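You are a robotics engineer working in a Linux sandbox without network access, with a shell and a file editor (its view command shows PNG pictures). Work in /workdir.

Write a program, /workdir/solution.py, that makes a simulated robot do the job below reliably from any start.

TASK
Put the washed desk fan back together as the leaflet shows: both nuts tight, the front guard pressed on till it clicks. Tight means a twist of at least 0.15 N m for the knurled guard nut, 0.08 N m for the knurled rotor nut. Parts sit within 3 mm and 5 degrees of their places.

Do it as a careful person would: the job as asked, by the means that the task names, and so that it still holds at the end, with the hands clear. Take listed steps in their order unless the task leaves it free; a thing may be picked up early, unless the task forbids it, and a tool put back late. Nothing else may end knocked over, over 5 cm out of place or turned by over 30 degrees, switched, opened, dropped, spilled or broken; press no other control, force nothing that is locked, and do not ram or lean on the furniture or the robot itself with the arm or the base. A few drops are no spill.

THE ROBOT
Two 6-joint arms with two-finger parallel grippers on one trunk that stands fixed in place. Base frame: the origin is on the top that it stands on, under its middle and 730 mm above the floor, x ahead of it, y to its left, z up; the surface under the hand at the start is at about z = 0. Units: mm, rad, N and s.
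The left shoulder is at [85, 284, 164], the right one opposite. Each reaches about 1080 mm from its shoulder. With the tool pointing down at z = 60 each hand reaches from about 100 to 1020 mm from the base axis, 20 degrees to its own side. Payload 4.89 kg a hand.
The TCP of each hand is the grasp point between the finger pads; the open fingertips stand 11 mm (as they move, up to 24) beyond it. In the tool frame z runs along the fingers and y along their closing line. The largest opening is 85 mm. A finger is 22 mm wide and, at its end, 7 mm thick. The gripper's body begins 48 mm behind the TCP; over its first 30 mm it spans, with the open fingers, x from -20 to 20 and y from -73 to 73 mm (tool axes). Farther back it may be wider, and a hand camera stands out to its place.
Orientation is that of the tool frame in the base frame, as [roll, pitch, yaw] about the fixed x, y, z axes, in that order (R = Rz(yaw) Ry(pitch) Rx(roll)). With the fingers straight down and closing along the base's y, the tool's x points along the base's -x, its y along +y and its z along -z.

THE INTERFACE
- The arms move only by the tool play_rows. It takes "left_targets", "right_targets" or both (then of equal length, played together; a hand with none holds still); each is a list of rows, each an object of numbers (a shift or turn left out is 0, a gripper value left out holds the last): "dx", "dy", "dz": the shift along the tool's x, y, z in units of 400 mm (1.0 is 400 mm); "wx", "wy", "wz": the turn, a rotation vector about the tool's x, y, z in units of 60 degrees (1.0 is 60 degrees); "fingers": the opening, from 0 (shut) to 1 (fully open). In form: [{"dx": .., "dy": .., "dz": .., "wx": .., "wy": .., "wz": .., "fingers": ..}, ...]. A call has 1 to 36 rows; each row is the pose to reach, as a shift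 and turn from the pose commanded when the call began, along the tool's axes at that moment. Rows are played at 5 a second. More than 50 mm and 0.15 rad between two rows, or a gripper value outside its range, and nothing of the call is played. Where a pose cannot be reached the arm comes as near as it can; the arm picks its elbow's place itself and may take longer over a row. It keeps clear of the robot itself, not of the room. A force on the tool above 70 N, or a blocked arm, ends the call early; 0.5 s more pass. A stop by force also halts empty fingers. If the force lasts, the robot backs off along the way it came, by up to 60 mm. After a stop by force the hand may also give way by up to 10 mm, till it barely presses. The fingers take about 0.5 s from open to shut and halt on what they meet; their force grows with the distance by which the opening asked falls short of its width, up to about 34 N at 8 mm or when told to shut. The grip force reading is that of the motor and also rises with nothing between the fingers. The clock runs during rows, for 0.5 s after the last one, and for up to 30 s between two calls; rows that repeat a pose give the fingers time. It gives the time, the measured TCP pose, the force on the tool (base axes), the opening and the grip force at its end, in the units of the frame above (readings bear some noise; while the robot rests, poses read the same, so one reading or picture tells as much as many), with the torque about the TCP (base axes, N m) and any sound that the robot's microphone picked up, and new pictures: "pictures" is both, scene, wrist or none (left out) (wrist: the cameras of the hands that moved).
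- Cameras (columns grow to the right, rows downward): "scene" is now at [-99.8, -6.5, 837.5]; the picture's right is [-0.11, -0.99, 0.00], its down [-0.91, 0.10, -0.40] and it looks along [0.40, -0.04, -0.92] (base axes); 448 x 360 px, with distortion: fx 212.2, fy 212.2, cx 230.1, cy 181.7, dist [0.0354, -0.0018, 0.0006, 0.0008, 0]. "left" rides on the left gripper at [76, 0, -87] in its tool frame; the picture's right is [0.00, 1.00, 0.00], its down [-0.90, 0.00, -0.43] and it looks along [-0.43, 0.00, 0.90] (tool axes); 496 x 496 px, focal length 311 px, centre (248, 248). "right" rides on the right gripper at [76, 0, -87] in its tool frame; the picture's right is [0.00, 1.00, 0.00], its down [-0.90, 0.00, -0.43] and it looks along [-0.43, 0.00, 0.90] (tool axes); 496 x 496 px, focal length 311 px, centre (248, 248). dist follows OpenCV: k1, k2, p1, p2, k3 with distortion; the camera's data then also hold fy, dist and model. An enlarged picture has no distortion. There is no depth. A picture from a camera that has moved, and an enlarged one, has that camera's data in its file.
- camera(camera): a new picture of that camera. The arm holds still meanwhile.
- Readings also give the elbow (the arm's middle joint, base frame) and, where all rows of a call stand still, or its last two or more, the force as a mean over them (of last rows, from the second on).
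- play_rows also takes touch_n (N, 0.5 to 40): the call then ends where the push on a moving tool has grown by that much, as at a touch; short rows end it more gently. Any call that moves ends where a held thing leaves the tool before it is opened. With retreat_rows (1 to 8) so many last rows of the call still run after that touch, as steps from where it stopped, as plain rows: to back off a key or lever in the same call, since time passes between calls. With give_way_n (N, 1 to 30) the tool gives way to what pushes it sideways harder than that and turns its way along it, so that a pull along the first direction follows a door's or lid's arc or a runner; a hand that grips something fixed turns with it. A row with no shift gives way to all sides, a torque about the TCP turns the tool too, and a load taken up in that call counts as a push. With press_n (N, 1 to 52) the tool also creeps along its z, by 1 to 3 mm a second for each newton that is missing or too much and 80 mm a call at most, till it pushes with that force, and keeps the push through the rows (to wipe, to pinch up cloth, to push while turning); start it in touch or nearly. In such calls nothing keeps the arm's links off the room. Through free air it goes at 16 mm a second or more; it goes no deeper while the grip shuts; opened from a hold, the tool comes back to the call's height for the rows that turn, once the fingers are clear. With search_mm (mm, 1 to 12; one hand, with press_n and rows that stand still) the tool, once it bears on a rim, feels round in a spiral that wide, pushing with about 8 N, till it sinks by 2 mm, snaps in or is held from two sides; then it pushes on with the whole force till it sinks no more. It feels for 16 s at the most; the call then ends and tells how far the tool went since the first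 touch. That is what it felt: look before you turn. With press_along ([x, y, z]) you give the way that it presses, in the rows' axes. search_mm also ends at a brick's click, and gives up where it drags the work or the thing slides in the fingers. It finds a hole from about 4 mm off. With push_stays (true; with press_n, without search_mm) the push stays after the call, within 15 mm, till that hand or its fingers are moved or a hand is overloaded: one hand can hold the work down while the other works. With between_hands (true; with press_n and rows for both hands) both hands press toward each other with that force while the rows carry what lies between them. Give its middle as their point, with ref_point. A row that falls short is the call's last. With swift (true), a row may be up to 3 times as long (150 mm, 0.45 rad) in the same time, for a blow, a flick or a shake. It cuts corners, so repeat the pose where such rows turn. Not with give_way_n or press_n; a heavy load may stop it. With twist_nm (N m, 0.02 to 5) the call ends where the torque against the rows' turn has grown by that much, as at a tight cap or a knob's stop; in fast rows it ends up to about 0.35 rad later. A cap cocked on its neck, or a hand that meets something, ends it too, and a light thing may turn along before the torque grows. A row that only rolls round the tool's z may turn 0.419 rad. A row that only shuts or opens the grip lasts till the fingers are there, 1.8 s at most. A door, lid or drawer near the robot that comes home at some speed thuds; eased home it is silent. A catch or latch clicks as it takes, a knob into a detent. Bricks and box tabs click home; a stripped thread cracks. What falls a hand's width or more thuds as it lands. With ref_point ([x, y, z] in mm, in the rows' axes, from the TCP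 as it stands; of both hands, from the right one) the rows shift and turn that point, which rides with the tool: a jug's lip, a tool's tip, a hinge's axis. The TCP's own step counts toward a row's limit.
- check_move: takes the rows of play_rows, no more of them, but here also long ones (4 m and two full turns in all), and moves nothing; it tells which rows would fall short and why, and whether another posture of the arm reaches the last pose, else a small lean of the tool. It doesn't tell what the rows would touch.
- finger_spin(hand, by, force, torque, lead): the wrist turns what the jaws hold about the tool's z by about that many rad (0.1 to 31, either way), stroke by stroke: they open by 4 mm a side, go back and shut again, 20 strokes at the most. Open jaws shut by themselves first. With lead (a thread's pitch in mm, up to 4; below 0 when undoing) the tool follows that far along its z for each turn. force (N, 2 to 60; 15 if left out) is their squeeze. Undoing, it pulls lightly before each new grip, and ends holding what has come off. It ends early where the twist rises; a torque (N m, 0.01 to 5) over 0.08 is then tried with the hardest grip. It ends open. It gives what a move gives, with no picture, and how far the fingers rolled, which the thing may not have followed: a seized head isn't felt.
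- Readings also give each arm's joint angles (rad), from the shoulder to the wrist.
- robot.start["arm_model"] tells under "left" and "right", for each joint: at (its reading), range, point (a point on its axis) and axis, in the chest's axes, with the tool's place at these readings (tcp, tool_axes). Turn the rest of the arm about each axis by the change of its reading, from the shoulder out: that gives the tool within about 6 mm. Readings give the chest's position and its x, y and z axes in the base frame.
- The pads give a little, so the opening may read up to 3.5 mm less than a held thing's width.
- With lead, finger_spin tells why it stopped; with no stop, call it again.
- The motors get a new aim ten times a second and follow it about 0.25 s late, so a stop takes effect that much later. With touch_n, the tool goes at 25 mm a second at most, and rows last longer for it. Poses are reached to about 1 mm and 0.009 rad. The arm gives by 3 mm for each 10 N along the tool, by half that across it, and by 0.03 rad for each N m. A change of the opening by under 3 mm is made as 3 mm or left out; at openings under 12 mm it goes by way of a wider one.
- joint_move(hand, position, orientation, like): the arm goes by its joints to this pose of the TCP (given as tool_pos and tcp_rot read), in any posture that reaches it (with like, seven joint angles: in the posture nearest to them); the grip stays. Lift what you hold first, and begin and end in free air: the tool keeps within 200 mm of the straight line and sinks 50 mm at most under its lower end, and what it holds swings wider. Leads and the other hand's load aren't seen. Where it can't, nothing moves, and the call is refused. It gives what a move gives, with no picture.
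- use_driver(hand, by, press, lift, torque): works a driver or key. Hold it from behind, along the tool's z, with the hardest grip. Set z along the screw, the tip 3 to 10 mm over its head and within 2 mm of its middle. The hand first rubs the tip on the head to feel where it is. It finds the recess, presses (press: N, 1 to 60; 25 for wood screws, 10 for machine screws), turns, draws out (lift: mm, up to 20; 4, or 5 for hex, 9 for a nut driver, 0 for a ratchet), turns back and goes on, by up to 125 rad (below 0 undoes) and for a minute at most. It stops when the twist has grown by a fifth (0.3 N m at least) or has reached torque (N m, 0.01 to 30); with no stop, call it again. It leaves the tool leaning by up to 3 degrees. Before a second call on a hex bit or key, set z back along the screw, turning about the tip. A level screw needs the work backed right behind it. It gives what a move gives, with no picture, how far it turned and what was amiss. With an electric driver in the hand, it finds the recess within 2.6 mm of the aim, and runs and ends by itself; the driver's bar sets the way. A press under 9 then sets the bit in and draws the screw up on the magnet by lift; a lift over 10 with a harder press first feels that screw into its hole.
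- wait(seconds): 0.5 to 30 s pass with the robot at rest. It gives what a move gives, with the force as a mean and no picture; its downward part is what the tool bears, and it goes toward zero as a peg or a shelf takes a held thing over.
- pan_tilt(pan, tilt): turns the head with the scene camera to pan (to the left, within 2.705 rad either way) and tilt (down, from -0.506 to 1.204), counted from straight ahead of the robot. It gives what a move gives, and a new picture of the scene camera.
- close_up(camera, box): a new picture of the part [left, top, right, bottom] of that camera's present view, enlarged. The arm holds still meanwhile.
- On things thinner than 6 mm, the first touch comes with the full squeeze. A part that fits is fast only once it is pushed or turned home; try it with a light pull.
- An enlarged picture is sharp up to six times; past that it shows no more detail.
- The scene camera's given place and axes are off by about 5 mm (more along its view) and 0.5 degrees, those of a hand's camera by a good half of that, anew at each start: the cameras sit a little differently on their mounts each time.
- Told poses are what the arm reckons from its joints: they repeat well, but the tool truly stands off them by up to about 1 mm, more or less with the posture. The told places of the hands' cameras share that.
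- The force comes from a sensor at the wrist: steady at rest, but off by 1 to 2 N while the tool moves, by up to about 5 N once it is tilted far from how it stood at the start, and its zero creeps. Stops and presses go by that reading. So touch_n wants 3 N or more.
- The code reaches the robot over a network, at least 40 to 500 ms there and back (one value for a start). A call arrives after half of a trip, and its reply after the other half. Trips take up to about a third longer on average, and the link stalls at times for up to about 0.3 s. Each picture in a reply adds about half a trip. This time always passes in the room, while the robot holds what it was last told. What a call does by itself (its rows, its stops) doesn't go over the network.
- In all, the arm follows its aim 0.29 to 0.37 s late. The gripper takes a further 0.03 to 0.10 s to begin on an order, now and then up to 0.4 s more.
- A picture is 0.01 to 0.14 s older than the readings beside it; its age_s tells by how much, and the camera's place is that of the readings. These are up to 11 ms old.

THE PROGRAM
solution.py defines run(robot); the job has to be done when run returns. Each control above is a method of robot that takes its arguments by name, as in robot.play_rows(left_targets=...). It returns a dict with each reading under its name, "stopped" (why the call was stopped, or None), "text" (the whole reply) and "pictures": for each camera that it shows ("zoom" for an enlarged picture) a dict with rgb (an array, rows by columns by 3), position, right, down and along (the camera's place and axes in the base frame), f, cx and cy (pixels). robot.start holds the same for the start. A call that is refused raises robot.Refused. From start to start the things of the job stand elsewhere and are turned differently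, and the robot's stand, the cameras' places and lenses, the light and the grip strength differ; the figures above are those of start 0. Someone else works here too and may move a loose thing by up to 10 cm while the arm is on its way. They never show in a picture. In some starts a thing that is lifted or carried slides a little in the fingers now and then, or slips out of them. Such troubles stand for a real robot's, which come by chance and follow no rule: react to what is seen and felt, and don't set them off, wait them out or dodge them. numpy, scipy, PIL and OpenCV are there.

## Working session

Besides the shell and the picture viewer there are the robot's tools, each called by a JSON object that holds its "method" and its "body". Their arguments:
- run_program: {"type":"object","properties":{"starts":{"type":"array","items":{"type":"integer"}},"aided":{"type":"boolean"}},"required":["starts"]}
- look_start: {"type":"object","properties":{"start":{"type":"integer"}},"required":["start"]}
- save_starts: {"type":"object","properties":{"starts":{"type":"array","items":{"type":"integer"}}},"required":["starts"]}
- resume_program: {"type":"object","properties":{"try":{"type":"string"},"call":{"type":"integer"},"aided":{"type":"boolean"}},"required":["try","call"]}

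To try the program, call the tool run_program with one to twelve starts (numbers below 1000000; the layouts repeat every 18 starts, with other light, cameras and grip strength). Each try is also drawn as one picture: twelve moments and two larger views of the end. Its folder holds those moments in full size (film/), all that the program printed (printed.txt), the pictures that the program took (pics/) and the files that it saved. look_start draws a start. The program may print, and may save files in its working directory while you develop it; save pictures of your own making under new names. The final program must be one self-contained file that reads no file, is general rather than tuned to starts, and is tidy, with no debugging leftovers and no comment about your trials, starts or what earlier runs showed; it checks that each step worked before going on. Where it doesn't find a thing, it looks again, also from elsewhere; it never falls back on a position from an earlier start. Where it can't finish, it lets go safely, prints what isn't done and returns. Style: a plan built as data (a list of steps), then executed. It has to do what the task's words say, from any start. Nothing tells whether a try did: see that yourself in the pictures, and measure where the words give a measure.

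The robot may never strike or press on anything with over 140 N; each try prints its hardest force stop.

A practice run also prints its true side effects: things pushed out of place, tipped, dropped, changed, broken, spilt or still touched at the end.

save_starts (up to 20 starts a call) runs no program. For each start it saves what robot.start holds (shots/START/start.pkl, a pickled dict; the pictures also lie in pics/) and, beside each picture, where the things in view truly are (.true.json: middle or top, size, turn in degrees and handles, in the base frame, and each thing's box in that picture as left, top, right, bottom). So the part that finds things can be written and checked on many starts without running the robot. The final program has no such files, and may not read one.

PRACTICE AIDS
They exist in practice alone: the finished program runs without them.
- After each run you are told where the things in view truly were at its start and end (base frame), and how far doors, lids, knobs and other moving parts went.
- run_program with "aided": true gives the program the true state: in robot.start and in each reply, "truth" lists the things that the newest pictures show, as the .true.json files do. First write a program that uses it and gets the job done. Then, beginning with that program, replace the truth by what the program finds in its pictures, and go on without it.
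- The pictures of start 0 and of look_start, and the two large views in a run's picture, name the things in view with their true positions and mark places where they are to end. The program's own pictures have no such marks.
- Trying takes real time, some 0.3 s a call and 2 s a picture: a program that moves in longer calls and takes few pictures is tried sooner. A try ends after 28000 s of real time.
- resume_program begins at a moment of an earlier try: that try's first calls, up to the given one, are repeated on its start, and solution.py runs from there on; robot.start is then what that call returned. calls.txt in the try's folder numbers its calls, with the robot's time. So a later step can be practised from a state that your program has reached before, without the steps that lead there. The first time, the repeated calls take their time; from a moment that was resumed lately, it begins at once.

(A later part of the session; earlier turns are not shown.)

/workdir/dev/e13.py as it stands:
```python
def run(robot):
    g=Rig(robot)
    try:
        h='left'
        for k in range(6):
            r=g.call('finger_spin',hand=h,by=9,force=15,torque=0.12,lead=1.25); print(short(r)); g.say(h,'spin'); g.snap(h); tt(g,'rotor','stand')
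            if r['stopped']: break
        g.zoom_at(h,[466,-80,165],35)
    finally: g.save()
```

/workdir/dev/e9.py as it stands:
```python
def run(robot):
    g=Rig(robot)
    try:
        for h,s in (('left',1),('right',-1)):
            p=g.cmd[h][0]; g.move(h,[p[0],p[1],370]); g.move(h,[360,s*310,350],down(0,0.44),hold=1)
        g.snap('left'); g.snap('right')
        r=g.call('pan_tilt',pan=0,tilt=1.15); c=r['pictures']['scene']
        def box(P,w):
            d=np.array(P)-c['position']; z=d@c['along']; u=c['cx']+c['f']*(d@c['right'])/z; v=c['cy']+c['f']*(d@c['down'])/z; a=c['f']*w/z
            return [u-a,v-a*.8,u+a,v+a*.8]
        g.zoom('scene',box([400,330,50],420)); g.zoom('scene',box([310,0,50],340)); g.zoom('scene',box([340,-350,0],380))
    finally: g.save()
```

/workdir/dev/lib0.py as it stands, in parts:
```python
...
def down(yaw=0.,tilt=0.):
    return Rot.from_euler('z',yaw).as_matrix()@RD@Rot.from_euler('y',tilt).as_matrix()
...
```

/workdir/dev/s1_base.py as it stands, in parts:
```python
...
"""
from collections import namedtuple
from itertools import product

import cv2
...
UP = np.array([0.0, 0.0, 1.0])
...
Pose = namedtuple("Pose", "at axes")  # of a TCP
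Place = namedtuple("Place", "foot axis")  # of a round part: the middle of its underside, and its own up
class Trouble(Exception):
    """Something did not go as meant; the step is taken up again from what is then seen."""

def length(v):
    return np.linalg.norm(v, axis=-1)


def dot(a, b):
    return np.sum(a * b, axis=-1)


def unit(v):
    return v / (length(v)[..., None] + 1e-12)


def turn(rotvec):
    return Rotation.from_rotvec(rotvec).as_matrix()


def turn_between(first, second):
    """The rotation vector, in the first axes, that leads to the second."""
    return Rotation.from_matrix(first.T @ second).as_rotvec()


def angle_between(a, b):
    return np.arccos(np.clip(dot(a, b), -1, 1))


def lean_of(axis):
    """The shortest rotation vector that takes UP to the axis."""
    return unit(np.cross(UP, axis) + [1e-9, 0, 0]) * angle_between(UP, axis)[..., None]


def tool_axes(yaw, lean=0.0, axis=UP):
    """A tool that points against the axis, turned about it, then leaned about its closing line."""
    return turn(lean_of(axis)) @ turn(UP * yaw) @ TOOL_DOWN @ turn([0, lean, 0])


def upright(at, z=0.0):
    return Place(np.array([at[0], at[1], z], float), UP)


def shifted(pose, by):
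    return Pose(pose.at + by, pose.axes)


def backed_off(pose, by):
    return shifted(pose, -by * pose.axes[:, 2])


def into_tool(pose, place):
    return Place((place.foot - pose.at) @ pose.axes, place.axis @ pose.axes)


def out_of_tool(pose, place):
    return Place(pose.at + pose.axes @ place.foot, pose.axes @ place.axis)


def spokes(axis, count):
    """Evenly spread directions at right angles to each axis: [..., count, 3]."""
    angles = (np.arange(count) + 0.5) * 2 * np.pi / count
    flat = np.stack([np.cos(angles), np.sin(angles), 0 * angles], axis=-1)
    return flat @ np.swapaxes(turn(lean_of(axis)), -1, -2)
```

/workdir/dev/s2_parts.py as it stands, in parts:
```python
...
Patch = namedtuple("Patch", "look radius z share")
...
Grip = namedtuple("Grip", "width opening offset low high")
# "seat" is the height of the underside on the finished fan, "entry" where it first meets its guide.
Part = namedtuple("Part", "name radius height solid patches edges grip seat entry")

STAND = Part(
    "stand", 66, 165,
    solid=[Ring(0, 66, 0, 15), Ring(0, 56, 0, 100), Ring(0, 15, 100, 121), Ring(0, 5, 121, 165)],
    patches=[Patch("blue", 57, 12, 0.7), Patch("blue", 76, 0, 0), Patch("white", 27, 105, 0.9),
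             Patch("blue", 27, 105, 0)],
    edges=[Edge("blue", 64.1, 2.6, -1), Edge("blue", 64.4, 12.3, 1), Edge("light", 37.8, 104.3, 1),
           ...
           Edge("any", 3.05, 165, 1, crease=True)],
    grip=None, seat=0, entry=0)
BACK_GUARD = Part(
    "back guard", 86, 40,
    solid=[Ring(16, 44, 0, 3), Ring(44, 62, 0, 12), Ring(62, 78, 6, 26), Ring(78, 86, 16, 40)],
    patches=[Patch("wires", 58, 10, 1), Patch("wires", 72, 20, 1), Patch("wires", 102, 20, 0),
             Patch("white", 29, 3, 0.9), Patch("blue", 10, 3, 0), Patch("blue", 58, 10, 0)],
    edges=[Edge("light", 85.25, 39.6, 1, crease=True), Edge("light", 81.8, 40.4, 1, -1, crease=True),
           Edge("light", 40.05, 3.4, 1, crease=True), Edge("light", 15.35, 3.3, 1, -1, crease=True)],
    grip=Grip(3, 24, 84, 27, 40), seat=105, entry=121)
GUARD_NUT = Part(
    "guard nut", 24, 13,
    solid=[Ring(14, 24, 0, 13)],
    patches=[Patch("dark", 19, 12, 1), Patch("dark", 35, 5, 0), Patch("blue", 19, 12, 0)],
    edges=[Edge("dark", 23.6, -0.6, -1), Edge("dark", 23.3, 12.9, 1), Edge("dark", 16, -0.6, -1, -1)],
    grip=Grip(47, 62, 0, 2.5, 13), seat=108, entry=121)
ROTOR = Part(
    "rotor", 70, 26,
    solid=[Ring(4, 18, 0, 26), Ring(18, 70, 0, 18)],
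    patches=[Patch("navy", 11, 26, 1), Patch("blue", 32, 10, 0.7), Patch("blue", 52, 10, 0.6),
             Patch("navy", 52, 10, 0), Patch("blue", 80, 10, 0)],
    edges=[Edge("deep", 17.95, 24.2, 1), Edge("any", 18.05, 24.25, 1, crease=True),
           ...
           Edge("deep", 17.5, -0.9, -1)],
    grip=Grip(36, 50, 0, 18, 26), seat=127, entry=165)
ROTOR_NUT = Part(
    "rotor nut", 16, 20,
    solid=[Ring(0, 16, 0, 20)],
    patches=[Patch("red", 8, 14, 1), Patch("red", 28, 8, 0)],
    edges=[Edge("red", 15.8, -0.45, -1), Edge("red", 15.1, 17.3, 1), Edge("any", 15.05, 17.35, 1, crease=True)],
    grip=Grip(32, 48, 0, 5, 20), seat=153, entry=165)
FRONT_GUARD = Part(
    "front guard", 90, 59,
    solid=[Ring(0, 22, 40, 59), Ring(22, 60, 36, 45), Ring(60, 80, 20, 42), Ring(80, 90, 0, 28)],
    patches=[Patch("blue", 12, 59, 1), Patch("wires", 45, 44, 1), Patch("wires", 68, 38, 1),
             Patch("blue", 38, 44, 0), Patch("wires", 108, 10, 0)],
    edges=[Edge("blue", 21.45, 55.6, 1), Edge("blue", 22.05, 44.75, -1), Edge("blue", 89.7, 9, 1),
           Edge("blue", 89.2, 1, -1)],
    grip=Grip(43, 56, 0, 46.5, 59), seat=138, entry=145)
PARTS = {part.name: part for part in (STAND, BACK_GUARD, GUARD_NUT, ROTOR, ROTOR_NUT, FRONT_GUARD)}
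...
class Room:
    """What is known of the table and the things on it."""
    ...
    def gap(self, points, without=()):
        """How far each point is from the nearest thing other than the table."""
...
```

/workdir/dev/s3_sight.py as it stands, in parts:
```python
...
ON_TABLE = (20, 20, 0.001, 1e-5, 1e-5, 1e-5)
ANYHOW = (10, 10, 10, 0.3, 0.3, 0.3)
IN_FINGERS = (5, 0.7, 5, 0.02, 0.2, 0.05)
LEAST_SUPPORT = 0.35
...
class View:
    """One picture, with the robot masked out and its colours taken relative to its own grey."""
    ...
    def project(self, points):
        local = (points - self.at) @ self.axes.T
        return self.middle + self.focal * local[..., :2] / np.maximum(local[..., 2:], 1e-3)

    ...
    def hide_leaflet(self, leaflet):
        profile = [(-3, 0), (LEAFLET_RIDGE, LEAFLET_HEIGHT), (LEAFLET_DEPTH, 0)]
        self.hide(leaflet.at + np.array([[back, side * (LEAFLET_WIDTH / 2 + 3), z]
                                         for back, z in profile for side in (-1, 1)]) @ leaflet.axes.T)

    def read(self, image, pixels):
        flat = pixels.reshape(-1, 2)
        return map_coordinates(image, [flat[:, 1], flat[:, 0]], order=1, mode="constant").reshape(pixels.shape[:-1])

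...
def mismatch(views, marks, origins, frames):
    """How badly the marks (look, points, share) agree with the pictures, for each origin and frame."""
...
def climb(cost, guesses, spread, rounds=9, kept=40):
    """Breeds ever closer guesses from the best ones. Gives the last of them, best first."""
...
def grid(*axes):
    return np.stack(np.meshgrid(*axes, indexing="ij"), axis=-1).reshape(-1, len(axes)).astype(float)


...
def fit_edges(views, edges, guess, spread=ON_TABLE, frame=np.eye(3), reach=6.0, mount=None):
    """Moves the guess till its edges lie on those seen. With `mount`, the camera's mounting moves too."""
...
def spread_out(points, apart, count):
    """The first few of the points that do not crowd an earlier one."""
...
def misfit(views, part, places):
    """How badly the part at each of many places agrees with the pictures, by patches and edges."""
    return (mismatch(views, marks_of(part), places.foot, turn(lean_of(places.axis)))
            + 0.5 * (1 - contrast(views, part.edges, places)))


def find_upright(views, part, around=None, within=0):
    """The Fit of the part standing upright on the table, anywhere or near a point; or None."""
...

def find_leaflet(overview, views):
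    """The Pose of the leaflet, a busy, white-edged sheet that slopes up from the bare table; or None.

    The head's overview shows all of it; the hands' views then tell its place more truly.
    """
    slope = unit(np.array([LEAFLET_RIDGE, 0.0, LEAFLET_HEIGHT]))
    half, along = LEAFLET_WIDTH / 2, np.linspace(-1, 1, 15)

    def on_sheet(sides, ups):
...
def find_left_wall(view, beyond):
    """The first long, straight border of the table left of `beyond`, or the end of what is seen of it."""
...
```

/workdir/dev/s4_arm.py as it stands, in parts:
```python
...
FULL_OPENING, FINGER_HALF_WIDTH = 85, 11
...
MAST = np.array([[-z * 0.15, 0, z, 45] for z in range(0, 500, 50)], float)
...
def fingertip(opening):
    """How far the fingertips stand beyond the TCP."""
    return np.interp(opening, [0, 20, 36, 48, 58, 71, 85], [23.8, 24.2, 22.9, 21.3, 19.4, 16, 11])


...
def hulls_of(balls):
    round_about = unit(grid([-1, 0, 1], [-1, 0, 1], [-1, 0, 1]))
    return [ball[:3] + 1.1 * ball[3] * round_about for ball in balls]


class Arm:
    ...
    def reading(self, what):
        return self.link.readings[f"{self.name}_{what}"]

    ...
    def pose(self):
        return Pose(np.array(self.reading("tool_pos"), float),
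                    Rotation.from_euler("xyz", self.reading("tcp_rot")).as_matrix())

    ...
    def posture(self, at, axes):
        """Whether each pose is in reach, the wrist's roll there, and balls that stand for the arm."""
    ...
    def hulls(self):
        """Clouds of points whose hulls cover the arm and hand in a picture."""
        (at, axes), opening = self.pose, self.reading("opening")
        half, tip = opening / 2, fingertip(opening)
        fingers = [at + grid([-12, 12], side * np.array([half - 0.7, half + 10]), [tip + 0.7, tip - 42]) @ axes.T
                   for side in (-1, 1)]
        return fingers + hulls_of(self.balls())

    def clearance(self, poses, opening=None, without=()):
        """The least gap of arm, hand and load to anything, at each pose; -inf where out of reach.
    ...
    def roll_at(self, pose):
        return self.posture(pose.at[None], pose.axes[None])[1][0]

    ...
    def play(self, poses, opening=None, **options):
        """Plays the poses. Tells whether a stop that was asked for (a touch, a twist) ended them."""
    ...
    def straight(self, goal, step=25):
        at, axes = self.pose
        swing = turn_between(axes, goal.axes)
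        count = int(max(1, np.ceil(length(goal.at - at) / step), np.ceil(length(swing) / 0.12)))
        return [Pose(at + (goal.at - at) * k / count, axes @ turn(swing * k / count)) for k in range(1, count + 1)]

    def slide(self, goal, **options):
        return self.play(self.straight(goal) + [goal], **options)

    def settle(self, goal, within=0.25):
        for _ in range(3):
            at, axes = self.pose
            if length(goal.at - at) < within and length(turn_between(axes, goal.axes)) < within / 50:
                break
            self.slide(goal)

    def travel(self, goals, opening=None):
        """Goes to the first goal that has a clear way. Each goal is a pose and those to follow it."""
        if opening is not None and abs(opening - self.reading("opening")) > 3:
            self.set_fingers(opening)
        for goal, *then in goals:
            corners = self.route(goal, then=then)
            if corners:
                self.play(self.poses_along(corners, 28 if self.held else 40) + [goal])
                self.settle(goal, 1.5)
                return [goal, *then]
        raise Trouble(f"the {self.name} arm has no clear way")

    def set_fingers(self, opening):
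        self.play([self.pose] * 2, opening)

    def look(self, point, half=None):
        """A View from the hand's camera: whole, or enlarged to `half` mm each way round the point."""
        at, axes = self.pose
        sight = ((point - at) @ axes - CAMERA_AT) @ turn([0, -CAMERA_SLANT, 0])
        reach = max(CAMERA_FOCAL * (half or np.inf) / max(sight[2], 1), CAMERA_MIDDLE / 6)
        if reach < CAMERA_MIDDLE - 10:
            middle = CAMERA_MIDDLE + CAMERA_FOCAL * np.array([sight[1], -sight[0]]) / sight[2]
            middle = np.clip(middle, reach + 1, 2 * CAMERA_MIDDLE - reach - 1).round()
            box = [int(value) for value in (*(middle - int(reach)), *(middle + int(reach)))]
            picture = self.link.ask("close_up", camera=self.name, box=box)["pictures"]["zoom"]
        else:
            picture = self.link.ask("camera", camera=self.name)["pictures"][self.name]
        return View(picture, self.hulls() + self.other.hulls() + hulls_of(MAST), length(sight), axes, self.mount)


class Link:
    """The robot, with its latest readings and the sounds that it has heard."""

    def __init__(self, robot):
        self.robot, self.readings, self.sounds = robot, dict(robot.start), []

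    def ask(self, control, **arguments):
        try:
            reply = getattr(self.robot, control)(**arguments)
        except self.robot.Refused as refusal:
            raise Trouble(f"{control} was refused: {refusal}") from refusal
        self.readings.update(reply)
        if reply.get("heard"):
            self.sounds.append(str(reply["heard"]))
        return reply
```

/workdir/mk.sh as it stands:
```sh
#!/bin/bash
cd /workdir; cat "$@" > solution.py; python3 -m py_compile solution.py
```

```bash
cd /workdir && python3 - <<'E'
import re
p='dev/s2_parts.py'; s=open(p).read()
s=s.replace('''# "seat" is the height of the underside on the finished fan, "entry" where it first meets its guide.
Part = namedtuple("Part", "name radius height solid patches edges grip seat entry")''','''# On the fan, the underside first meets its guide at the height "entry", comes to "rest" when it is
# set on, and ends at "seat".
Part = namedtuple("Part", "name radius height solid patches edges grip entry rest seat")''')
s=s.replace("grip=None, seat=0, entry=0)","grip=None, entry=0, rest=0, seat=0)")
s=s.replace("seat=105, entry=121","entry=121, rest=105, seat=105").replace("seat=108, entry=121","entry=121, rest=115, seat=108")
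s=s.replace("seat=127, entry=165","entry=165, rest=127, seat=127").replace("seat=153, entry=165","entry=165, rest=161, seat=153").replace("seat=138, entry=145","entry=148, rest=139, seat=138")
open(p,'w').write(s)
p='dev/s3_sight.py'; s=open(p).read()
s=s.replace('''def find_leaflet(''','''def find_near(views, part, guess, spread, frame=np.eye(3)):
    """The Fit of the part where it may have shifted and tilted from the guess by about the spread."""
    def places(changes):
        return Place(guess.foot + changes[..., :3] @ frame.T, turn(changes[..., 3:] @ frame.T) @ guess.axis)

    changes = np.random.default_rng(0).normal(size=(1200, 6)) * spread * np.linspace(0, 2, 1200)[:, None]
    best = climb(lambda some: misfit(views, part, places(some)) + 0.003 * length(some / spread) ** 2,
                 changes, np.array(spread) / 2, 7, 20)[0]
    return max((fit_edges(views, part.edges, start, spread, frame, reach)
                for start, reach in ((guess, 4), (places(best), 2.5))), key=lambda fit: fit.support)


def find_leaflet(''',1)
open(p,'w').write(s)
p='dev/s4_arm.py'; s=open(p).read()
s=s.replace('''        return View(picture, self.hulls() + self.other.hulls() + hulls_of(MAST), length(sight), axes, self.mount)
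''','''        return View(picture, self.hulls() + self.other.hulls() + hulls_of(MAST), length(sight), axes, self.mount)

    def views_of(self, part, place):
        """A View of the part's wide edges, and an enlarged one of its narrow ones."""
        views = []
        for wide in (True, False):
            rings = np.array([(edge.radius, edge.z) for edge in part.edges if (edge.radius > 30) == wide])
            if len(rings):
                low, high = rings[:, 1].min(), rings[:, 1].max()
                views.append(self.look(place.foot + (low + high) / 2 * place.axis,
                                       1.2 * np.hypot(rings[:, 0].max(), (high - low) / 2) + 8))
        return views

    # The load.

    @property
    def load(self):
        return out_of_tool(self.pose, self.in_hand)

    def bringing(self, foot, yaw=0.0):
        """The pose that stands the load upright there, turned by yaw from how it is now."""
        axes = turn(yaw * UP) @ turn(-lean_of(self.load.axis)) @ self.pose.axes
        return Pose(foot - axes @ self.in_hand.foot, axes)

    def measure_load(self):
        """Looks how the load sits in the fingers."""
        views = self.views_of(self.held, self.load)
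        fit = find_near(views, self.held, self.load, IN_FINGERS, self.pose.axes)
        if fit.support < LEAST_SUPPORT:
            raise Trouble(f"the {self.held.name} is not seen in the fingers")
        self.in_hand = into_tool(self.pose, fit.place)
        return views

    def twist(self, count=5):
        """The torque about the vertical, as a mean over some readings at rest."""
        return np.mean([self.link.ask("wait", seconds=0.5)[f"{self.name}_torque"][2] for _ in range(count)])
''',1)
open(p,'w').write(s)
E
cat > dev/s5_job.py <<'E'
# --------------------------------------------------------------------------------------------
# The job.
# --------------------------------------------------------------------------------------------

# Where the hands wait and look over the table from; the later rows are for looking again.
LOOKOUTS = [{"left": Pose(np.array([x, left, z]), tool_axes(0, lean)),
             "right": Pose(np.array([x, -right, z]), tool_axes(0, lean, unit(np.array([0, -0.2, 1]))))}
            for x, left, right, z, lean in ((370.0, 330, 350, 440, 0.25), (430.0, 200, 420, 430, 0.55),
                                            (330.0, 400, 240, 440, 0.1))]
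LEANS = (0, 0.15, -0.15, 0.3, -0.3, 0.45, -0.45, 0.6, -0.6, 0.75, -0.75)
YAWS = np.arange(-12, 12) * np.pi / 12
CARRY_HEIGHT = 35
TOUCH = 4
GIVE = 0.3  # mm that the arm gives along the tool for each newton
THREAD_LEAD = 1.25
ATTEMPTS = 6


class Job:
    def __init__(self, robot):
        self.link, self.room = Link(robot), Room()
        self.arms = [Arm(self.link, self.room, name) for name in ("left", "right")]
        self.arms[0].other, self.arms[1].other = self.arms[::-1]
        self.fitted = []  # the parts that are done
        self.overview = []  # the latest Views from the lookouts

    @property
    def fan(self):
        """The middle of the stand's underside."""
        return self.room.places[STAND.name].foot

    def note_fan(self, foot):
        for part in [STAND] + self.fitted:
            self.room.places[part.name] = Place(foot + part.seat * UP, UP)

    # Looking.

    def go_and_look(self, lookouts):
        for arm in self.arms:
            if length(arm.pose.at - lookouts[arm.name].at) > 5:
                arm.travel([[lookouts[arm.name]]], FULL_OPENING)
        return [arm.look(arm.pose.at * [1, 1, 0]) for arm in self.arms]

    def find_surroundings(self, views):
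        """Finds the leaflet and the wall, which the arms have to keep clear of."""
        head = self.link.ask("pan_tilt", pan=0, tilt=1.15)["pictures"]["scene"]
        view, point = View(head, [], 900), np.array([400.0, 330, 50])
        middle, half = view.project(point), view.focal * 420 / dot(point - view.at, view.axes[2]) * np.array([1, 0.8])
        box = [int(max(value, 0)) for value in (*(middle - half), *(middle + half))]
        picture = self.link.ask("close_up", camera="scene", box=box)["pictures"]["zoom"]
        hidden = self.arms[0].hulls() + self.arms[1].hulls() + hulls_of(MAST)
        self.room.leaflet = find_leaflet(View(picture, hidden, 900), views)
        self.room.left_wall = find_left_wall(views[0], 500)

    def survey(self, step):
        """Finds the fan and the loose parts; looks from elsewhere till it has the fan and the step's part."""
        for lookouts in LOOKOUTS:
            self.overview = views = self.go_and_look(lookouts)
            if self.room.leaflet is None:
                self.find_surroundings(views)
            if self.room.leaflet is not None:
                for view in views:
                    view.hide_leaflet(self.room.leaflet)
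            known = self.room.places.get(STAND.name)
            fan = known and find_upright(views, step.fan, known.foot, 12) or find_upright(views, step.fan)
            if fan:
                self.note_fan(fan.place.foot)
            found = {part.name: find_upright(views, part) for part in PARTS.values()
                     if part not in [STAND] + self.fitted}
            self.room.places.update({name: fit.place for name, fit in found.items() if fit})
            if fan and found[step.part.name]:
                return
        raise Trouble(f"the {step.part.name if fan else STAND.name} is not found")

    def look_round(self, arm, part, place, sides):
        """Views of something on or of the fan, from so many sides."""
        views = []
        over = self.fan * [1, 1, 0] + (max(place.foot[2] + part.height, STAND.height) + 40) * UP
        yaws = arm.roll_at(Pose(over, tool_axes(0))) + np.linspace(-1, 1, sides) * 0.55 * sides
        for yaw in yaws[::-1] if arm.roll_at(arm.pose) < 0 else yaws:
            try:
                arm.travel([[Pose(over + rise * UP, tool_axes(yaw))] for rise in (0, 30, 60)], FULL_OPENING)
            except NoWay:
                continue
            views += arm.views_of(part, place)
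        if len(views) < 2:
            raise Trouble(f"the {arm.name} hand cannot look at the fan")
        return views

    def measure_fan(self, arm, step):
        """Measures the fan as this arm sees it. The bare stand also shows how the hand's camera sits."""
        learning = not self.fitted and not arm.mount.any()
        views = self.look_round(arm, step.fan, upright(self.fan), 4 if learning else 3)
        rough = find_upright(views[:2], step.fan, self.fan, 20)
        fit = rough and fit_edges(views, step.fan.edges, rough.place, STANDING, mount=arm.mount if learning else None)
        if not fit or fit.support < LEAST_SUPPORT:
            arm.mount *= not learning
            raise Trouble("the fan is not where it was")
        self.note_fan(fit.place.foot)

    # Taking and setting down.

    def grasps(self, arm, part):
        """The ways to hold the part where it lies, the handiest first: (cost, pose over it, pose on it)."""
        place, grip = self.room.places[part.name], part.grip
        costs, poses = [], []
        for yaw, lean, side in product(YAWS, LEANS if not grip.offset else [0], [1, -1] if grip.offset else [0]):
            axes = tool_axes(yaw, lean, place.axis)
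            ahead = axes[:, 2] + np.cos(lean) * place.axis
            tips = (place.foot + (grip.low + FINGER_HALF_WIDTH * abs(np.sin(lean))) * place.axis
                    + 10 * ahead + side * grip.offset * axes[:, 1])
            poses.append(Pose(tips - fingertip(grip.width) * axes[:, 2], axes))
            costs.append(150 * abs(lean) + 2 * length(turn_between(arm.pose.axes, axes)))
        overs = [backed_off(pose, grip.high - grip.low + 22) for pose in poses]
        rolls = arm.posture(*map(np.array, zip(*poses)))[1]
        room_over = arm.clearance([backed_off(pose, 25) for pose in overs], grip.opening)
        costs = np.array(costs) + rolls ** 2 + np.maximum(35 - room_over, 0) + length(place.foot - arm.shoulder) / 20
        free = (arm.clearance(poses, grip.opening, [part.name]) > 0) & (arm.clearance(overs, grip.opening) > 3)
        return [(costs[k], overs[k], poses[k]) for k in np.argsort(costs) if free[k]]

    def arm_for(self, part):
        options = [(grasps[0][0], k) for k, arm in enumerate(self.arms) if (grasps := self.grasps(arm, part))]
        if not options:
            raise Trouble(f"the {part.name} is out of reach")
        return self.arms[min(options)[1]]

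    def look_again(self, arm, part):
        """Measures a loose part from close by. Tells how far it is from where it was thought to be."""
        before = self.room.places[part.name]
        fit = (find_upright(arm.views_of(part, before), part, before.foot, 10)
               or find_upright([arm.look(before.foot)], part, before.foot, 130))
        if not fit:
            raise Trouble(f"the {part.name} is no longer where it was")
        self.room.places[part.name] = fit.place
        return length(fit.place.foot - before.foot)

    def take_hold(self, arm, part):
        """Closes in on the part, following it if it is moved, and shuts the fingers on it."""
        for _ in range(6):
            ways = [way for _, *way in self.grasps(arm, part)]
            over, on = arm.travel(ways[:12] + ways[12:200:6], part.grip.opening)
            if self.look_again(arm, part) > 1.2:
                continue
            if not arm.slide(on, touch_n=TOUCH) and self.look_again(arm, part) < 2:
                break
            arm.slide(over)
        else:
            raise Trouble(f"the fingers do not get round the {part.name}")
        arm.settle(on, 0.6)
        arm.set_fingers(0)
        if not -4 < arm.reading("opening") - part.grip.width < 3:
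            raise Trouble(f"the fingers did not shut on the {part.name}")
        arm.held, arm.in_hand = part, into_tool(arm.pose, self.room.places.pop(part.name))

    def pick_up(self, arm, part):
        self.take_hold(arm, part)
        arm.slide(shifted(arm.pose, CARRY_HEIGHT * UP))
        arm.measure_load()

    def carry(self, arm, foot, height, without=()):
        """Brings the load upright to that height over the point, such that it can be lowered onto it."""
        ways = [[arm.bringing(foot * [1, 1, 0] + height * UP, yaw), arm.bringing(foot, yaw)] for yaw in YAWS]
        overs, ons = zip(*ways)
        rolls = arm.posture(*map(np.array, zip(*ons)))[1]
        room = arm.clearance(ons, without=without)
        costs = (2 * np.abs(rolls - arm.roll_at(arm.pose)) + rolls ** 2
                 + np.maximum(35 - arm.clearance([shifted(pose, 25 * UP) for pose in overs]), 0))
        arm.travel([ways[k] for k in np.argsort(costs) if room[k] > 0])

    def free_spots(self, arm):
        """Bare places on the table where the load can stand and be taken straight from above, nearest first."""
        part, spots = arm.held, grid(np.arange(160, 420, 20), np.arange(-500, 501, 20), [0])
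        spots = spots[(self.room.gap(spots + 20 * UP) > part.radius + 45) & (length(spots - arm.shoulder * [1, 1, 0]) > 280)]
        disc = np.concatenate([r * spokes(UP, 12) for r in np.linspace(10, part.radius + 35, 4)])
        clutter = mismatch(self.overview, [(look, disc, 0) for look in ("wires", "blue", "red")], spots, np.eye(3))
        return spread_out(spots[np.argsort(length(spots - arm.load.foot) + 1500 * clutter)], 50, 6)

    def put_down(self, arm):
        """Stands the load on a free spot of the table."""
        for spot in self.free_spots(arm):
            try:
                self.carry(arm, spot, CARRY_HEIGHT)
            except NoWay:
                continue
            arm.measure_load()
            arm.slide(arm.bringing(spot + 8 * UP), touch_n=TOUCH)
            arm.play(arm.straight(arm.bringing(spot - 1.5 * UP), 2), touch_n=TOUCH)
            return self.release(arm, upright(arm.load.foot))
        raise Trouble(f"there is no room to put the {arm.held.name} down")

    def release(self, arm, place):
        part, arm.held = arm.held, None
        self.room.places[part.name] = place
        arm.set_fingers(part.grip.opening)
        arm.slide(backed_off(arm.pose, part.grip.high - part.grip.low + 22))

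    # Fitting.

    def put_on(self, arm, step):
        """Lowers the load onto the fan till it rests there. If it catches on the way, tries a little aside."""
        part = step.part
        top = max(other.seat + other.height for other in [STAND] + self.fitted)
        self.carry(arm, self.fan + part.rest * UP, top + 22, without=[other.name for other in [STAND] + self.fitted])
        for aside in [0 * UP, 0 * UP, *(1.5 * spokes(UP, 4))]:
            axis = self.fan + aside
            arm.measure_load()
            if arm.load.foot[2] > part.entry + 12:
                arm.slide(arm.bringing(axis + arm.load.foot[2] * UP))
                arm.slide(arm.bringing(axis + (part.entry + 6) * UP), touch_n=TOUCH)
                arm.measure_load()
            arm.settle(arm.bringing(axis + (part.entry + 4) * UP))
            arm.play(arm.straight(arm.bringing(axis + (part.rest - 3) * UP), 2), touch_n=TOUCH)
            arm.measure_load()
            foot = arm.load.foot - self.fan
            if abs(foot[2] - part.rest) < 2.5 and length(foot[:2]) < 3:
                return
            arm.slide(shifted(arm.pose, (part.entry + 8 - foot[2]) * UP))
        raise Trouble(f"the {part.name} does not go on")

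    def screw_down(self, arm, step):
        """Runs the nut down its thread, then tightens it."""
        part, foot = arm.held, arm.load.foot
        self.room.places[part.name], arm.held = arm.load, None
        arm.set_fingers(part.grip.opening)
        lowest = self.fan[2] + part.seat + part.grip.low + fingertip(part.grip.width)
        at = foot + (part.grip.low + fingertip(part.grip.width) + 1) * UP
        for _ in range(10):
            self.stand_straight(arm, np.array([*at[:2], max(at[2], lowest + 0.5)]))
            stopped = self.link.ask("finger_spin", hand=arm.name, by=2 * np.pi, force=15, torque=0.08,
                                    lead=THREAD_LEAD)["stopped"]
            at = arm.pose.at
            if stopped:
                self.stand_straight(arm, np.array([*at[:2], lowest + 0.5]))
                if self.tighten(arm, part, step.twist):
                    break
        else:
            raise Trouble(f"the {part.name} does not get tight")
        self.note_fan(np.array([*arm.pose.at[:2], self.fan[2]]))
        arm.held = part
        self.release(arm, Place(self.fan + part.seat * UP, UP))

    @staticmethod
    def stand_straight(arm, at):
        """Sets the open hand upright there, with its wrist in the middle of its range."""
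        middle = arm.roll_at(Pose(at, tool_axes(0)))
        yaws = np.linspace(middle - arm.roll_at(arm.pose), middle, 26)[1:]
        count = int(np.clip(np.ceil(abs(yaws[-1] - yaws[0]) / 0.125) + 1, 1, 25))
        arm.play([Pose(at, tool_axes(yaw)) for yaw in np.linspace(yaws[0], yaws[-1], count)])
        arm.settle(Pose(at, tool_axes(middle)), 0.5)

    @staticmethod
    def tighten(arm, part, twist, push=10):
        """Turns the nut by small steps till the wrist feels the twist with a good margin.

        The hand bears down meanwhile, so that the stand does not turn along.
        """
        idle = arm.twist()
        arm.set_fingers(0)
        arm.play([shifted(arm.pose, -push * GIVE * UP)] * 2, press_n=push)
        felt = []
        while len(felt) < 20 and sum(value > twist for value in felt) < 6 and max(felt, default=0) < 1.8 * twist:
            at, axes = arm.pose
            arm.play([Pose(at, turn(-0.035 * UP) @ axes)] * 2)
            felt.append(arm.twist(2) - idle)
            if felt[-1] > twist:
                felt[-1] = arm.twist(6) - idle
        arm.slide(shifted(arm.pose, push * GIVE * UP))
        arm.set_fingers(part.grip.opening)
        return max(felt) > 1.3 * twist

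    def press_home(self, arm, step):
        """Presses the guard on till it clicks."""
        for push in (22, 32, 42):
            arm.play([arm.pose] * 8, press_n=push)
            if self.link.sounds.count("snap"):
                break
        arm.slide(shifted(arm.pose, arm.reading("force")[2] * GIVE * UP))
        if not self.link.sounds.count("snap"):
            raise Trouble(f"the {step.part.name} does not click")
        self.release(arm, arm.load)

    def leave(self, arm, step):
        self.release(arm, arm.load)

    def check(self, arm, step):
        """Looks whether the part sits at its place."""
        seat = Place(self.fan + step.part.seat * UP, UP)
        fit = find_near(self.look_round(arm, step.part, seat, 2), step.part, seat, ON_FAN)
        self.room.places[step.part.name] = fit.place
        off = fit.place.foot - seat.foot
        if (fit.support < LEAST_SUPPORT or length(off[:2]) > 5 or abs(off[2]) > 2.2
                or angle_between(fit.place.axis, UP) > 0.07):
            raise Trouble(f"the {step.part.name} does not sit at its place")

    def attempt(self, step):
        part = step.part
        self.survey(step)
        arm = self.arm_for(part)
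        if not self.fitted and not arm.other.mount.any():
            self.measure_fan(arm.other, step)
            arm.other.travel([[LOOKOUTS[0][arm.other.name]]])
        self.measure_fan(arm, step)
        self.pick_up(arm, part)
        if angle_between(arm.in_hand.axis, -UP) > 0.2:
            self.put_down(arm)
            self.pick_up(arm, part)
        self.put_on(arm, step)
        step.fasten(self, arm, step)
        self.check(arm, step)
        self.fitted.append(part)

    def let_go(self):
        """Puts down whatever is held, and takes the hands up and clear."""
        for arm in self.arms:
            if arm.held and arm.reading("opening") > 0.4 * arm.held.grip.width:
                with suppress(Trouble):
                    self.put_down(arm)
            arm.held = None
            with suppress(Trouble):
                if arm.pose.at[2] < 300:
                    arm.set_fingers(min(arm.reading("opening") + 15, FULL_OPENING))
                    arm.slide(backed_off(arm.pose, 50))
            with suppress(Trouble):
                arm.travel([[lookouts[arm.name]] for lookouts in LOOKOUTS])

    def do(self, step):
        for _ in range(ATTEMPTS):
            try:
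                self.attempt(step)
                return True
            except Trouble as trouble:
                print(f"{step.part.name}: {trouble}")
                self.let_go()
        return False


def raised(things, part):
    """Edges or patches of a part, told from the stand's underside once the part is on the fan."""
    return [thing._replace(z=thing.z + part.seat) for thing in things]


def fan_showing(edges):
    """The fan with its back guard on, known by that guard's rim and by these further edges."""
    return STAND._replace(edges=edges + raised(BACK_GUARD.edges[:2], BACK_GUARD),
                          patches=raised([Patch("wires", 75, 24, 1), Patch("wires", 104, 24, 0)], BACK_GUARD))


# "fan" is how the fan looks before the step; "twist" is the least that makes a nut tight.
Step = namedtuple("Step", "part fan fasten twist", defaults=(Job.leave, None))
PLAN = [
    Step(BACK_GUARD, STAND),
    Step(GUARD_NUT, fan_showing(STAND.edges[3:]), Job.screw_down, twist=0.15),
    Step(ROTOR, fan_showing(STAND.edges[5:] + raised(GUARD_NUT.edges[:2], GUARD_NUT))),
    Step(ROTOR_NUT, fan_showing(STAND.edges[7:] + raised(ROTOR.edges[:3], ROTOR)), Job.screw_down, twist=0.08),
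    Step(FRONT_GUARD, fan_showing(raised(ROTOR_NUT.edges, ROTOR_NUT)), Job.press_home),
]


def run(robot):
    job = Job(robot)
    for step in PLAN:
        if not job.do(step):
            break
    job.let_go()
    missing = [step.part.name for step in PLAN if step.part not in job.fitted]
    print("Not done: " + ", ".join(missing) if missing else "The fan is together.")
E
python3 - <<'E'
p='/workdir/dev/s1_base.py'; s=open(p).read()
s=s.replace("from collections import namedtuple\n","from collections import namedtuple\nfrom contextlib import suppress\n")
s=s.replace('''def length(v):''','''class NoWay(Trouble):
    """The arm has no clear way to where it was to go, and has not moved."""


def length(v):''',1)
open(p,'w').write(s)
p='/workdir/dev/s3_sight.py'; s=open(p).read()
s=s.replace("ANYHOW = (","STANDING = (20, 20, 0.7, 1e-5, 1e-5, 1e-5)\nON_FAN = (3, 3, 3, 0.04, 0.04, 0.04)\nANYHOW = (",1)
open(p,'w').write(s)
p='/workdir/dev/s4_arm.py'; s=open(p).read()
s=s.replace('raise Trouble(f"the {self.name} arm has no clear way")','raise NoWay(f"the {self.name} arm has no clear way")')
open(p,'w').write(s)
E
cat > dev/wrap.py <<'E'


# ---- DEV ----
import pickle, time, traceback, functools
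np.set_printoptions(precision=1,suppress=True,linewidth=200)
TN={'desk fan stand':'stand','white back guard':'back guard','knurled guard nut':'guard nut','fan rotor':'rotor','knurled rotor nut':'rotor nut','blue front guard':'front guard'}
LOG=open('trace.txt','w'); DEPTH=[0]; REC=[None]
def say(*a):
    r=REC[0]; print(f'[{len(r.log)} t{r.clock:.0f}]'+' '*DEPTH[0],*a,file=LOG,flush=True)
class Rec:
    def __init__(s,robot):
        s.r=robot; s.start=robot.start; s.Refused=robot.Refused; s.log=[]; s.T={}; s.tag=None; s.clock=0; s.note(robot.start)
    def note(s,r):
        s.clock=r.get('clock',s.clock)
        for t in r.get('truth',[]):
            if t['name'] in TN: s.T[TN[t['name']]]=t
    def __getattr__(s,name):
        def f(**k):
            try: r=getattr(s.r,name)(**k)
            except s.Refused as e: s.log.append((len(s.log)+1,name,dict(k,tag=s.tag),{})); say('REFUSED',name,e); raise
            s.note(r); s.log.append((len(s.log)+1,name,dict(k,tag=s.tag),r))
            if r.get('heard'): say('HEARD',r['heard'])
            if name=='finger_spin': h=k['hand']; say('spin',r.get('fingers rolled'),r['stopped'],np.array(r[h+'_tool_pos']),np.array(r[h+'_tcp_rot'])*57.3)
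            elif r.get('stopped'): h='left' if 'left_targets' in k else 'right'; say('stop',r['stopped'][:70],np.array(r[h+'_tool_pos']),r[h+'_force'])
            if name=='check_move' and 'fall short' in r['text']: say('short',[l for l in r['text'].split('\n') if 'short' in l][0][:170])
            return r
        return f
    def true(s,n):
        t=s.T.get(n)
        if not t: return ''
        p=np.array(t['centre'][:2]+[t['foot_top_z'][0]],float)
        if n=='rotor': a=np.radians(t['yaw']); p[:2]+=-6.7*np.array([np.cos(a),np.sin(a)])
        return f"T{p} tilt {t['tilt']} yaw {t['yaw']}"
def fmt(v):
    if isinstance(v,Fit): return f'{fmt(v.place)} s{v.support:.2f}'
    if isinstance(v,Place): return f'{v.foot} {np.degrees(angle_between(v.axis,UP)):.1f}deg'
    if isinstance(v,Pose): return f'{v.at} lean {np.degrees(angle_between(v.axes[:,2],-UP)):.0f} yaw {np.degrees(np.arctan2(-v.axes[0,1],v.axes[1,1])):.0f}'
    if isinstance(v,Part) or isinstance(v,Arm): return v.name
    if isinstance(v,Step): return v.part.name
    if isinstance(v,(float,np.floating)): return f'{v:.2f}'
    if isinstance(v,(np.ndarray,int,bool,np.bool_,str)) or v is None: return str(v)
    if isinstance(v,list) and v and isinstance(v[0],Pose): return fmt(v[0])
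    return '.'
def traced(owner,name,enter=True,after=None):
    raw=owner[name] if isinstance(owner,dict) else owner.__dict__[name]; static=isinstance(raw,staticmethod); f=raw.__func__ if static else raw
    @functools.wraps(f)
    def g(*a,**k):
        args=' '.join(x for x in map(fmt,a) if x!='.'); old=REC[0].tag
        if enter: say('>',name,args); REC[0].tag=name+' '+args
        DEPTH[0]+=1; t0=time.process_time()
        try: r=f(*a,**k)
        except Trouble as e: DEPTH[0]-=1; say('!',name,e); raise
        finally: REC[0].tag=old
        DEPTH[0]-=1
        if after: say('<',name,after(r,*a),f'cpu{time.process_time()-t0:.1f}' if time.process_time()-t0>2 else '')
        return r
    if isinstance(owner,dict): owner[name]=g
    else: setattr(owner,name,staticmethod(g) if static else g)
G=globals()
for n in ('find_upright','find_near'): traced(G,n,False,lambda r,v,p,*a:f'{p.name} {fmt(r)} {REC[0].true(p.name)}')
traced(Arm,'travel',False,lambda r,a,*_:f'{a.name} {fmt(r)}')
traced(Arm,'twist',False,lambda r,a,*_:f'{r:.2f} F{a.reading("force")} yaw {a.reading("tcp_rot")[2]}')
traced(Arm,'measure_load',False,lambda r,a:f'in hand {a.in_hand.foot} {a.in_hand.axis[:2]*57.3} open {a.reading("opening")}')
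traced(Job,'measure_fan',True,lambda r,j,a,s:f'{j.fan} mount {a.mount*[1,1,1,1e3,1e3,1e3]} {REC[0].true("stand")}')
traced(Job,'find_surroundings',False,lambda r,j,v:f'{j.room.leaflet and j.room.leaflet.at} wall {j.room.left_wall}')
for n in [n for n in ('attempt','survey','take_hold','put_down','put_on','screw_down','tighten','press_home','check','let_go','release','carry','recover','find_strayed','set_upright','turn_over') if n in Job.__dict__]: traced(Job,n)
PLAN[:]=[s._replace(fasten=getattr(Job,s.fasten.__name__)) for s in PLAN]
_run=run
def run(robot):
    REC[0]=rec=Rec(robot)
    try: _run(rec)
    except Exception: traceback.print_exc(file=LOG); print(traceback.format_exc()[-600:])
    finally:
        LOG.flush(); print('sim time',rec.clock,'calls',len(rec.log))
        for x in rec.log:
            for p in x[3].get('pictures',{}).values(): p['rgb']=cv2.imencode('.jpg',np.asarray(p['rgb']),[1,95])[1]
        pickle.dump(rec.log,open('log.pkl','wb'))
E
cat > b.sh <<'E'
#!/bin/bash
cd /workdir; ./mk.sh dev/s1_base.py dev/s2_parts.py dev/s3_sight.py dev/s4_arm.py dev/s5_job.py "$@"
E
chmod +x b.sh; sed -i 's/^ATTEMPTS = 6/ATTEMPTS = 2/' dev/s5_job.py; ./b.sh dev/wrap.py; python3 -V; df -h /workdir | tail -1; du -sh runs
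```

```text
Python 3.13.15
/dev/vda        252G  2.1G   80G   3% /
653M	runs
```

{"method": "run_program", "body": {"starts": [36,41,43], "aided": true}}

```text
start 36: the program ran to its end; ended at 275 s after 175 calls; force stops 0; side effects: none; picture: runs/023_start36/film.png
truly, at the start (base frame, mm): desk fan stand middle [326.0, 62.0, 83.0], turned 120.0 degrees; white back guard middle [265.0, 250.0, 20.0], turned -90.0 degrees; fan rotor middle [215.0, -360.0, 13.0], turned -164.0 degrees; knurled guard nut middle [119.0, 276.0, 7.0], turned -124.0 degrees; knurled rotor nut middle [269.0, 405.0, 10.0], turned 94.0 degrees; blue front guard middle [234.0, -133.0, 30.0], turned -90.0 degrees; leaflet middle [524.0, 255.0, 133.0], turned -90.0 degrees; domino middle [550.0, -150.0, 4.0], turned -69.0 degrees; domino middle [530.0, -215.0, 4.0], turned 10.0 degrees; domino middle [590.0, -195.0, 4.0], turned -20.0 degrees; domino middle [605.0, -135.0, 4.0], turned -104.0 degrees; domino middle [545.0, -80.0, 4.0], turned -122.0 degrees; domino middle [600.0, -65.0, 4.0], turned -82.0 degrees; domino middle [605.0, -260.0, 4.0], turned 5.0 degrees; pack of cards middle [580.0, -330.0, 10.0], turned -78.0 degrees; harmonica middle [490.0, -365.0, 11.0], turned -98.0 degrees
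truly, at the end (base frame, mm): desk fan stand middle [326.0, 62.0, 83.0], turned 120.0 degrees; white back guard middle [327.0, 62.0, 125.0], turned -137.0 degrees; fan rotor middle [215.0, -360.0, 13.0], turned -164.0 degrees; knurled guard nut middle [160.0, 139.0, 7.0], turned 177.0 degrees; knurled rotor nut middle [269.0, 405.0, 10.0], turned 94.0 degrees; blue front guard middle [234.0, -133.0, 30.0], turned -90.0 degrees; leaflet middle [524.0, 255.0, 133.0], turned -90.0 degrees; harmonica middle [490.0, -365.0, 11.0], turned -98.0 degrees
back guard: the fan is not where it was
guard nut: the left arm fell short
guard nut: the fan is not where it was
Not done: guard nut, rotor, rotor nut, front guard
sim time 274.7 calls 175

start 41: the program ran to its end; ended at 163 s after 138 calls; force stops 0; side effects: none; picture: runs/023_start41/film.png
truly, at the start (base frame, mm): desk fan stand middle [470.0, -84.0, 83.0], turned -178.0 degrees; white back guard middle [318.0, 296.0, 20.0], turned -79.0 degrees; fan rotor middle [396.0, -298.0, 13.0], turned -72.0 degrees; knurled guard nut middle [297.0, 460.0, 7.0], turned -88.0 degrees; knurled rotor nut middle [390.0, 429.0, 10.0], turned 9.0 degrees; blue front guard middle [234.0, -63.0, 30.0], turned -72.0 degrees; leaflet middle [543.0, 344.0, 133.0], turned -88.0 degrees; domino middle [595.0, -30.0, 4.0], turned -122.0 degrees; domino middle [650.0, -15.0, 4.0], turned -82.0 degrees; harmonica middle [540.0, -315.0, 11.0], turned -98.0 degrees; pack of cards middle [630.0, -280.0, 10.0], turned -78.0 degrees; domino middle [580.0, -165.0, 4.0], turned 10.0 degrees; domino middle [655.0, -210.0, 4.0], turned 5.0 degrees; succulent middle [625.0, -400.0, 53.0], turned -90.0 degrees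; domino middle [640.0, -145.0, 4.0], turned -20.0 degrees; domino middle [600.0, -100.0, 4.0], turned -69.0 degrees
truly, at the end (base frame, mm): desk fan stand middle [470.0, -84.0, 83.0], turned -178.0 degrees; white back guard middle [469.0, -84.0, 125.0], turned -138.0 degrees; fan rotor middle [396.0, -298.0, 13.0], turned -72.0 degrees; knurled guard nut middle [297.0, 460.0, 7.0], turned -88.0 degrees; knurled rotor nut middle [390.0, 429.0, 10.0], turned 9.0 degrees; blue front guard middle [234.0, -63.0, 30.0], turned -72.0 degrees; leaflet middle [543.0, 344.0, 133.0], turned -88.0 degrees
guard nut: the fan is not where it was
guard nut: the fan is not where it was
Not done: guard nut, rotor, rotor nut, front guard
sim time 163.2 calls 138

start 43: the program ran to its end; ended at 154 s after 147 calls; force stops 0; side effects: none; picture: runs/023_start43/film.png
truly, at the start (base frame, mm): desk fan stand middle [258.0, 107.0, 83.0], turned -20.0 degrees; white back guard middle [265.0, 300.0, 20.0], turned -90.0 degrees; fan rotor middle [352.0, -345.0, 13.0], turned -30.0 degrees; knurled guard nut middle [187.0, 453.0, 7.0], turned -5.0 degrees; knurled rotor nut middle [328.0, 458.0, 10.0], turned -69.0 degrees; blue front guard middle [271.0, -109.0, 30.0], turned -95.0 degrees; leaflet middle [484.0, 278.0, 133.0], turned -84.0 degrees; domino middle [545.0, -30.0, 4.0], turned -122.0 degrees; domino middle [600.0, -15.0, 4.0], turned -82.0 degrees; domino middle [605.0, -85.0, 4.0], turned -104.0 degrees; domino middle [550.0, -100.0, 4.0], turned -69.0 degrees; domino middle [590.0, -145.0, 4.0], turned -20.0 degrees; domino middle [530.0, -165.0, 4.0], turned 10.0 degrees; domino middle [605.0, -210.0, 4.0], turned 5.0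 degrees; nail brush middle [545.0, 605.0, 17.0], turned -10.0 degrees; pack of cards middle [580.0, -280.0, 10.0], turned -78.0 degrees
truly, at the end (base frame, mm): desk fan stand middle [258.0, 107.0, 83.0], turned -20.0 degrees; white back guard middle [268.0, 107.0, 135.0], turned -147.0 degrees; fan rotor middle [352.0, -345.0, 13.0], turned -30.0 degrees; knurled guard nut middle [187.0, 453.0, 7.0], turned -5.0 degrees; knurled rotor nut middle [328.0, 458.0, 10.0], turned -69.0 degrees; blue front guard middle [271.0, -109.0, 30.0], turned -95.0 degrees; leaflet middle [484.0, 278.0, 133.0], turned -84.0 degrees; stand fan plug middle [649.0, -590.0, 190.0], turned -90.0 degrees; harmonica middle [490.0, -315.0, 11.0], turned -98.0 degrees
back guard: the back guard does not go on
back guard: the left arm has no clear way
Not done: back guard, guard nut, rotor, rotor nut, front guard
sim time 154.3 calls 147
```

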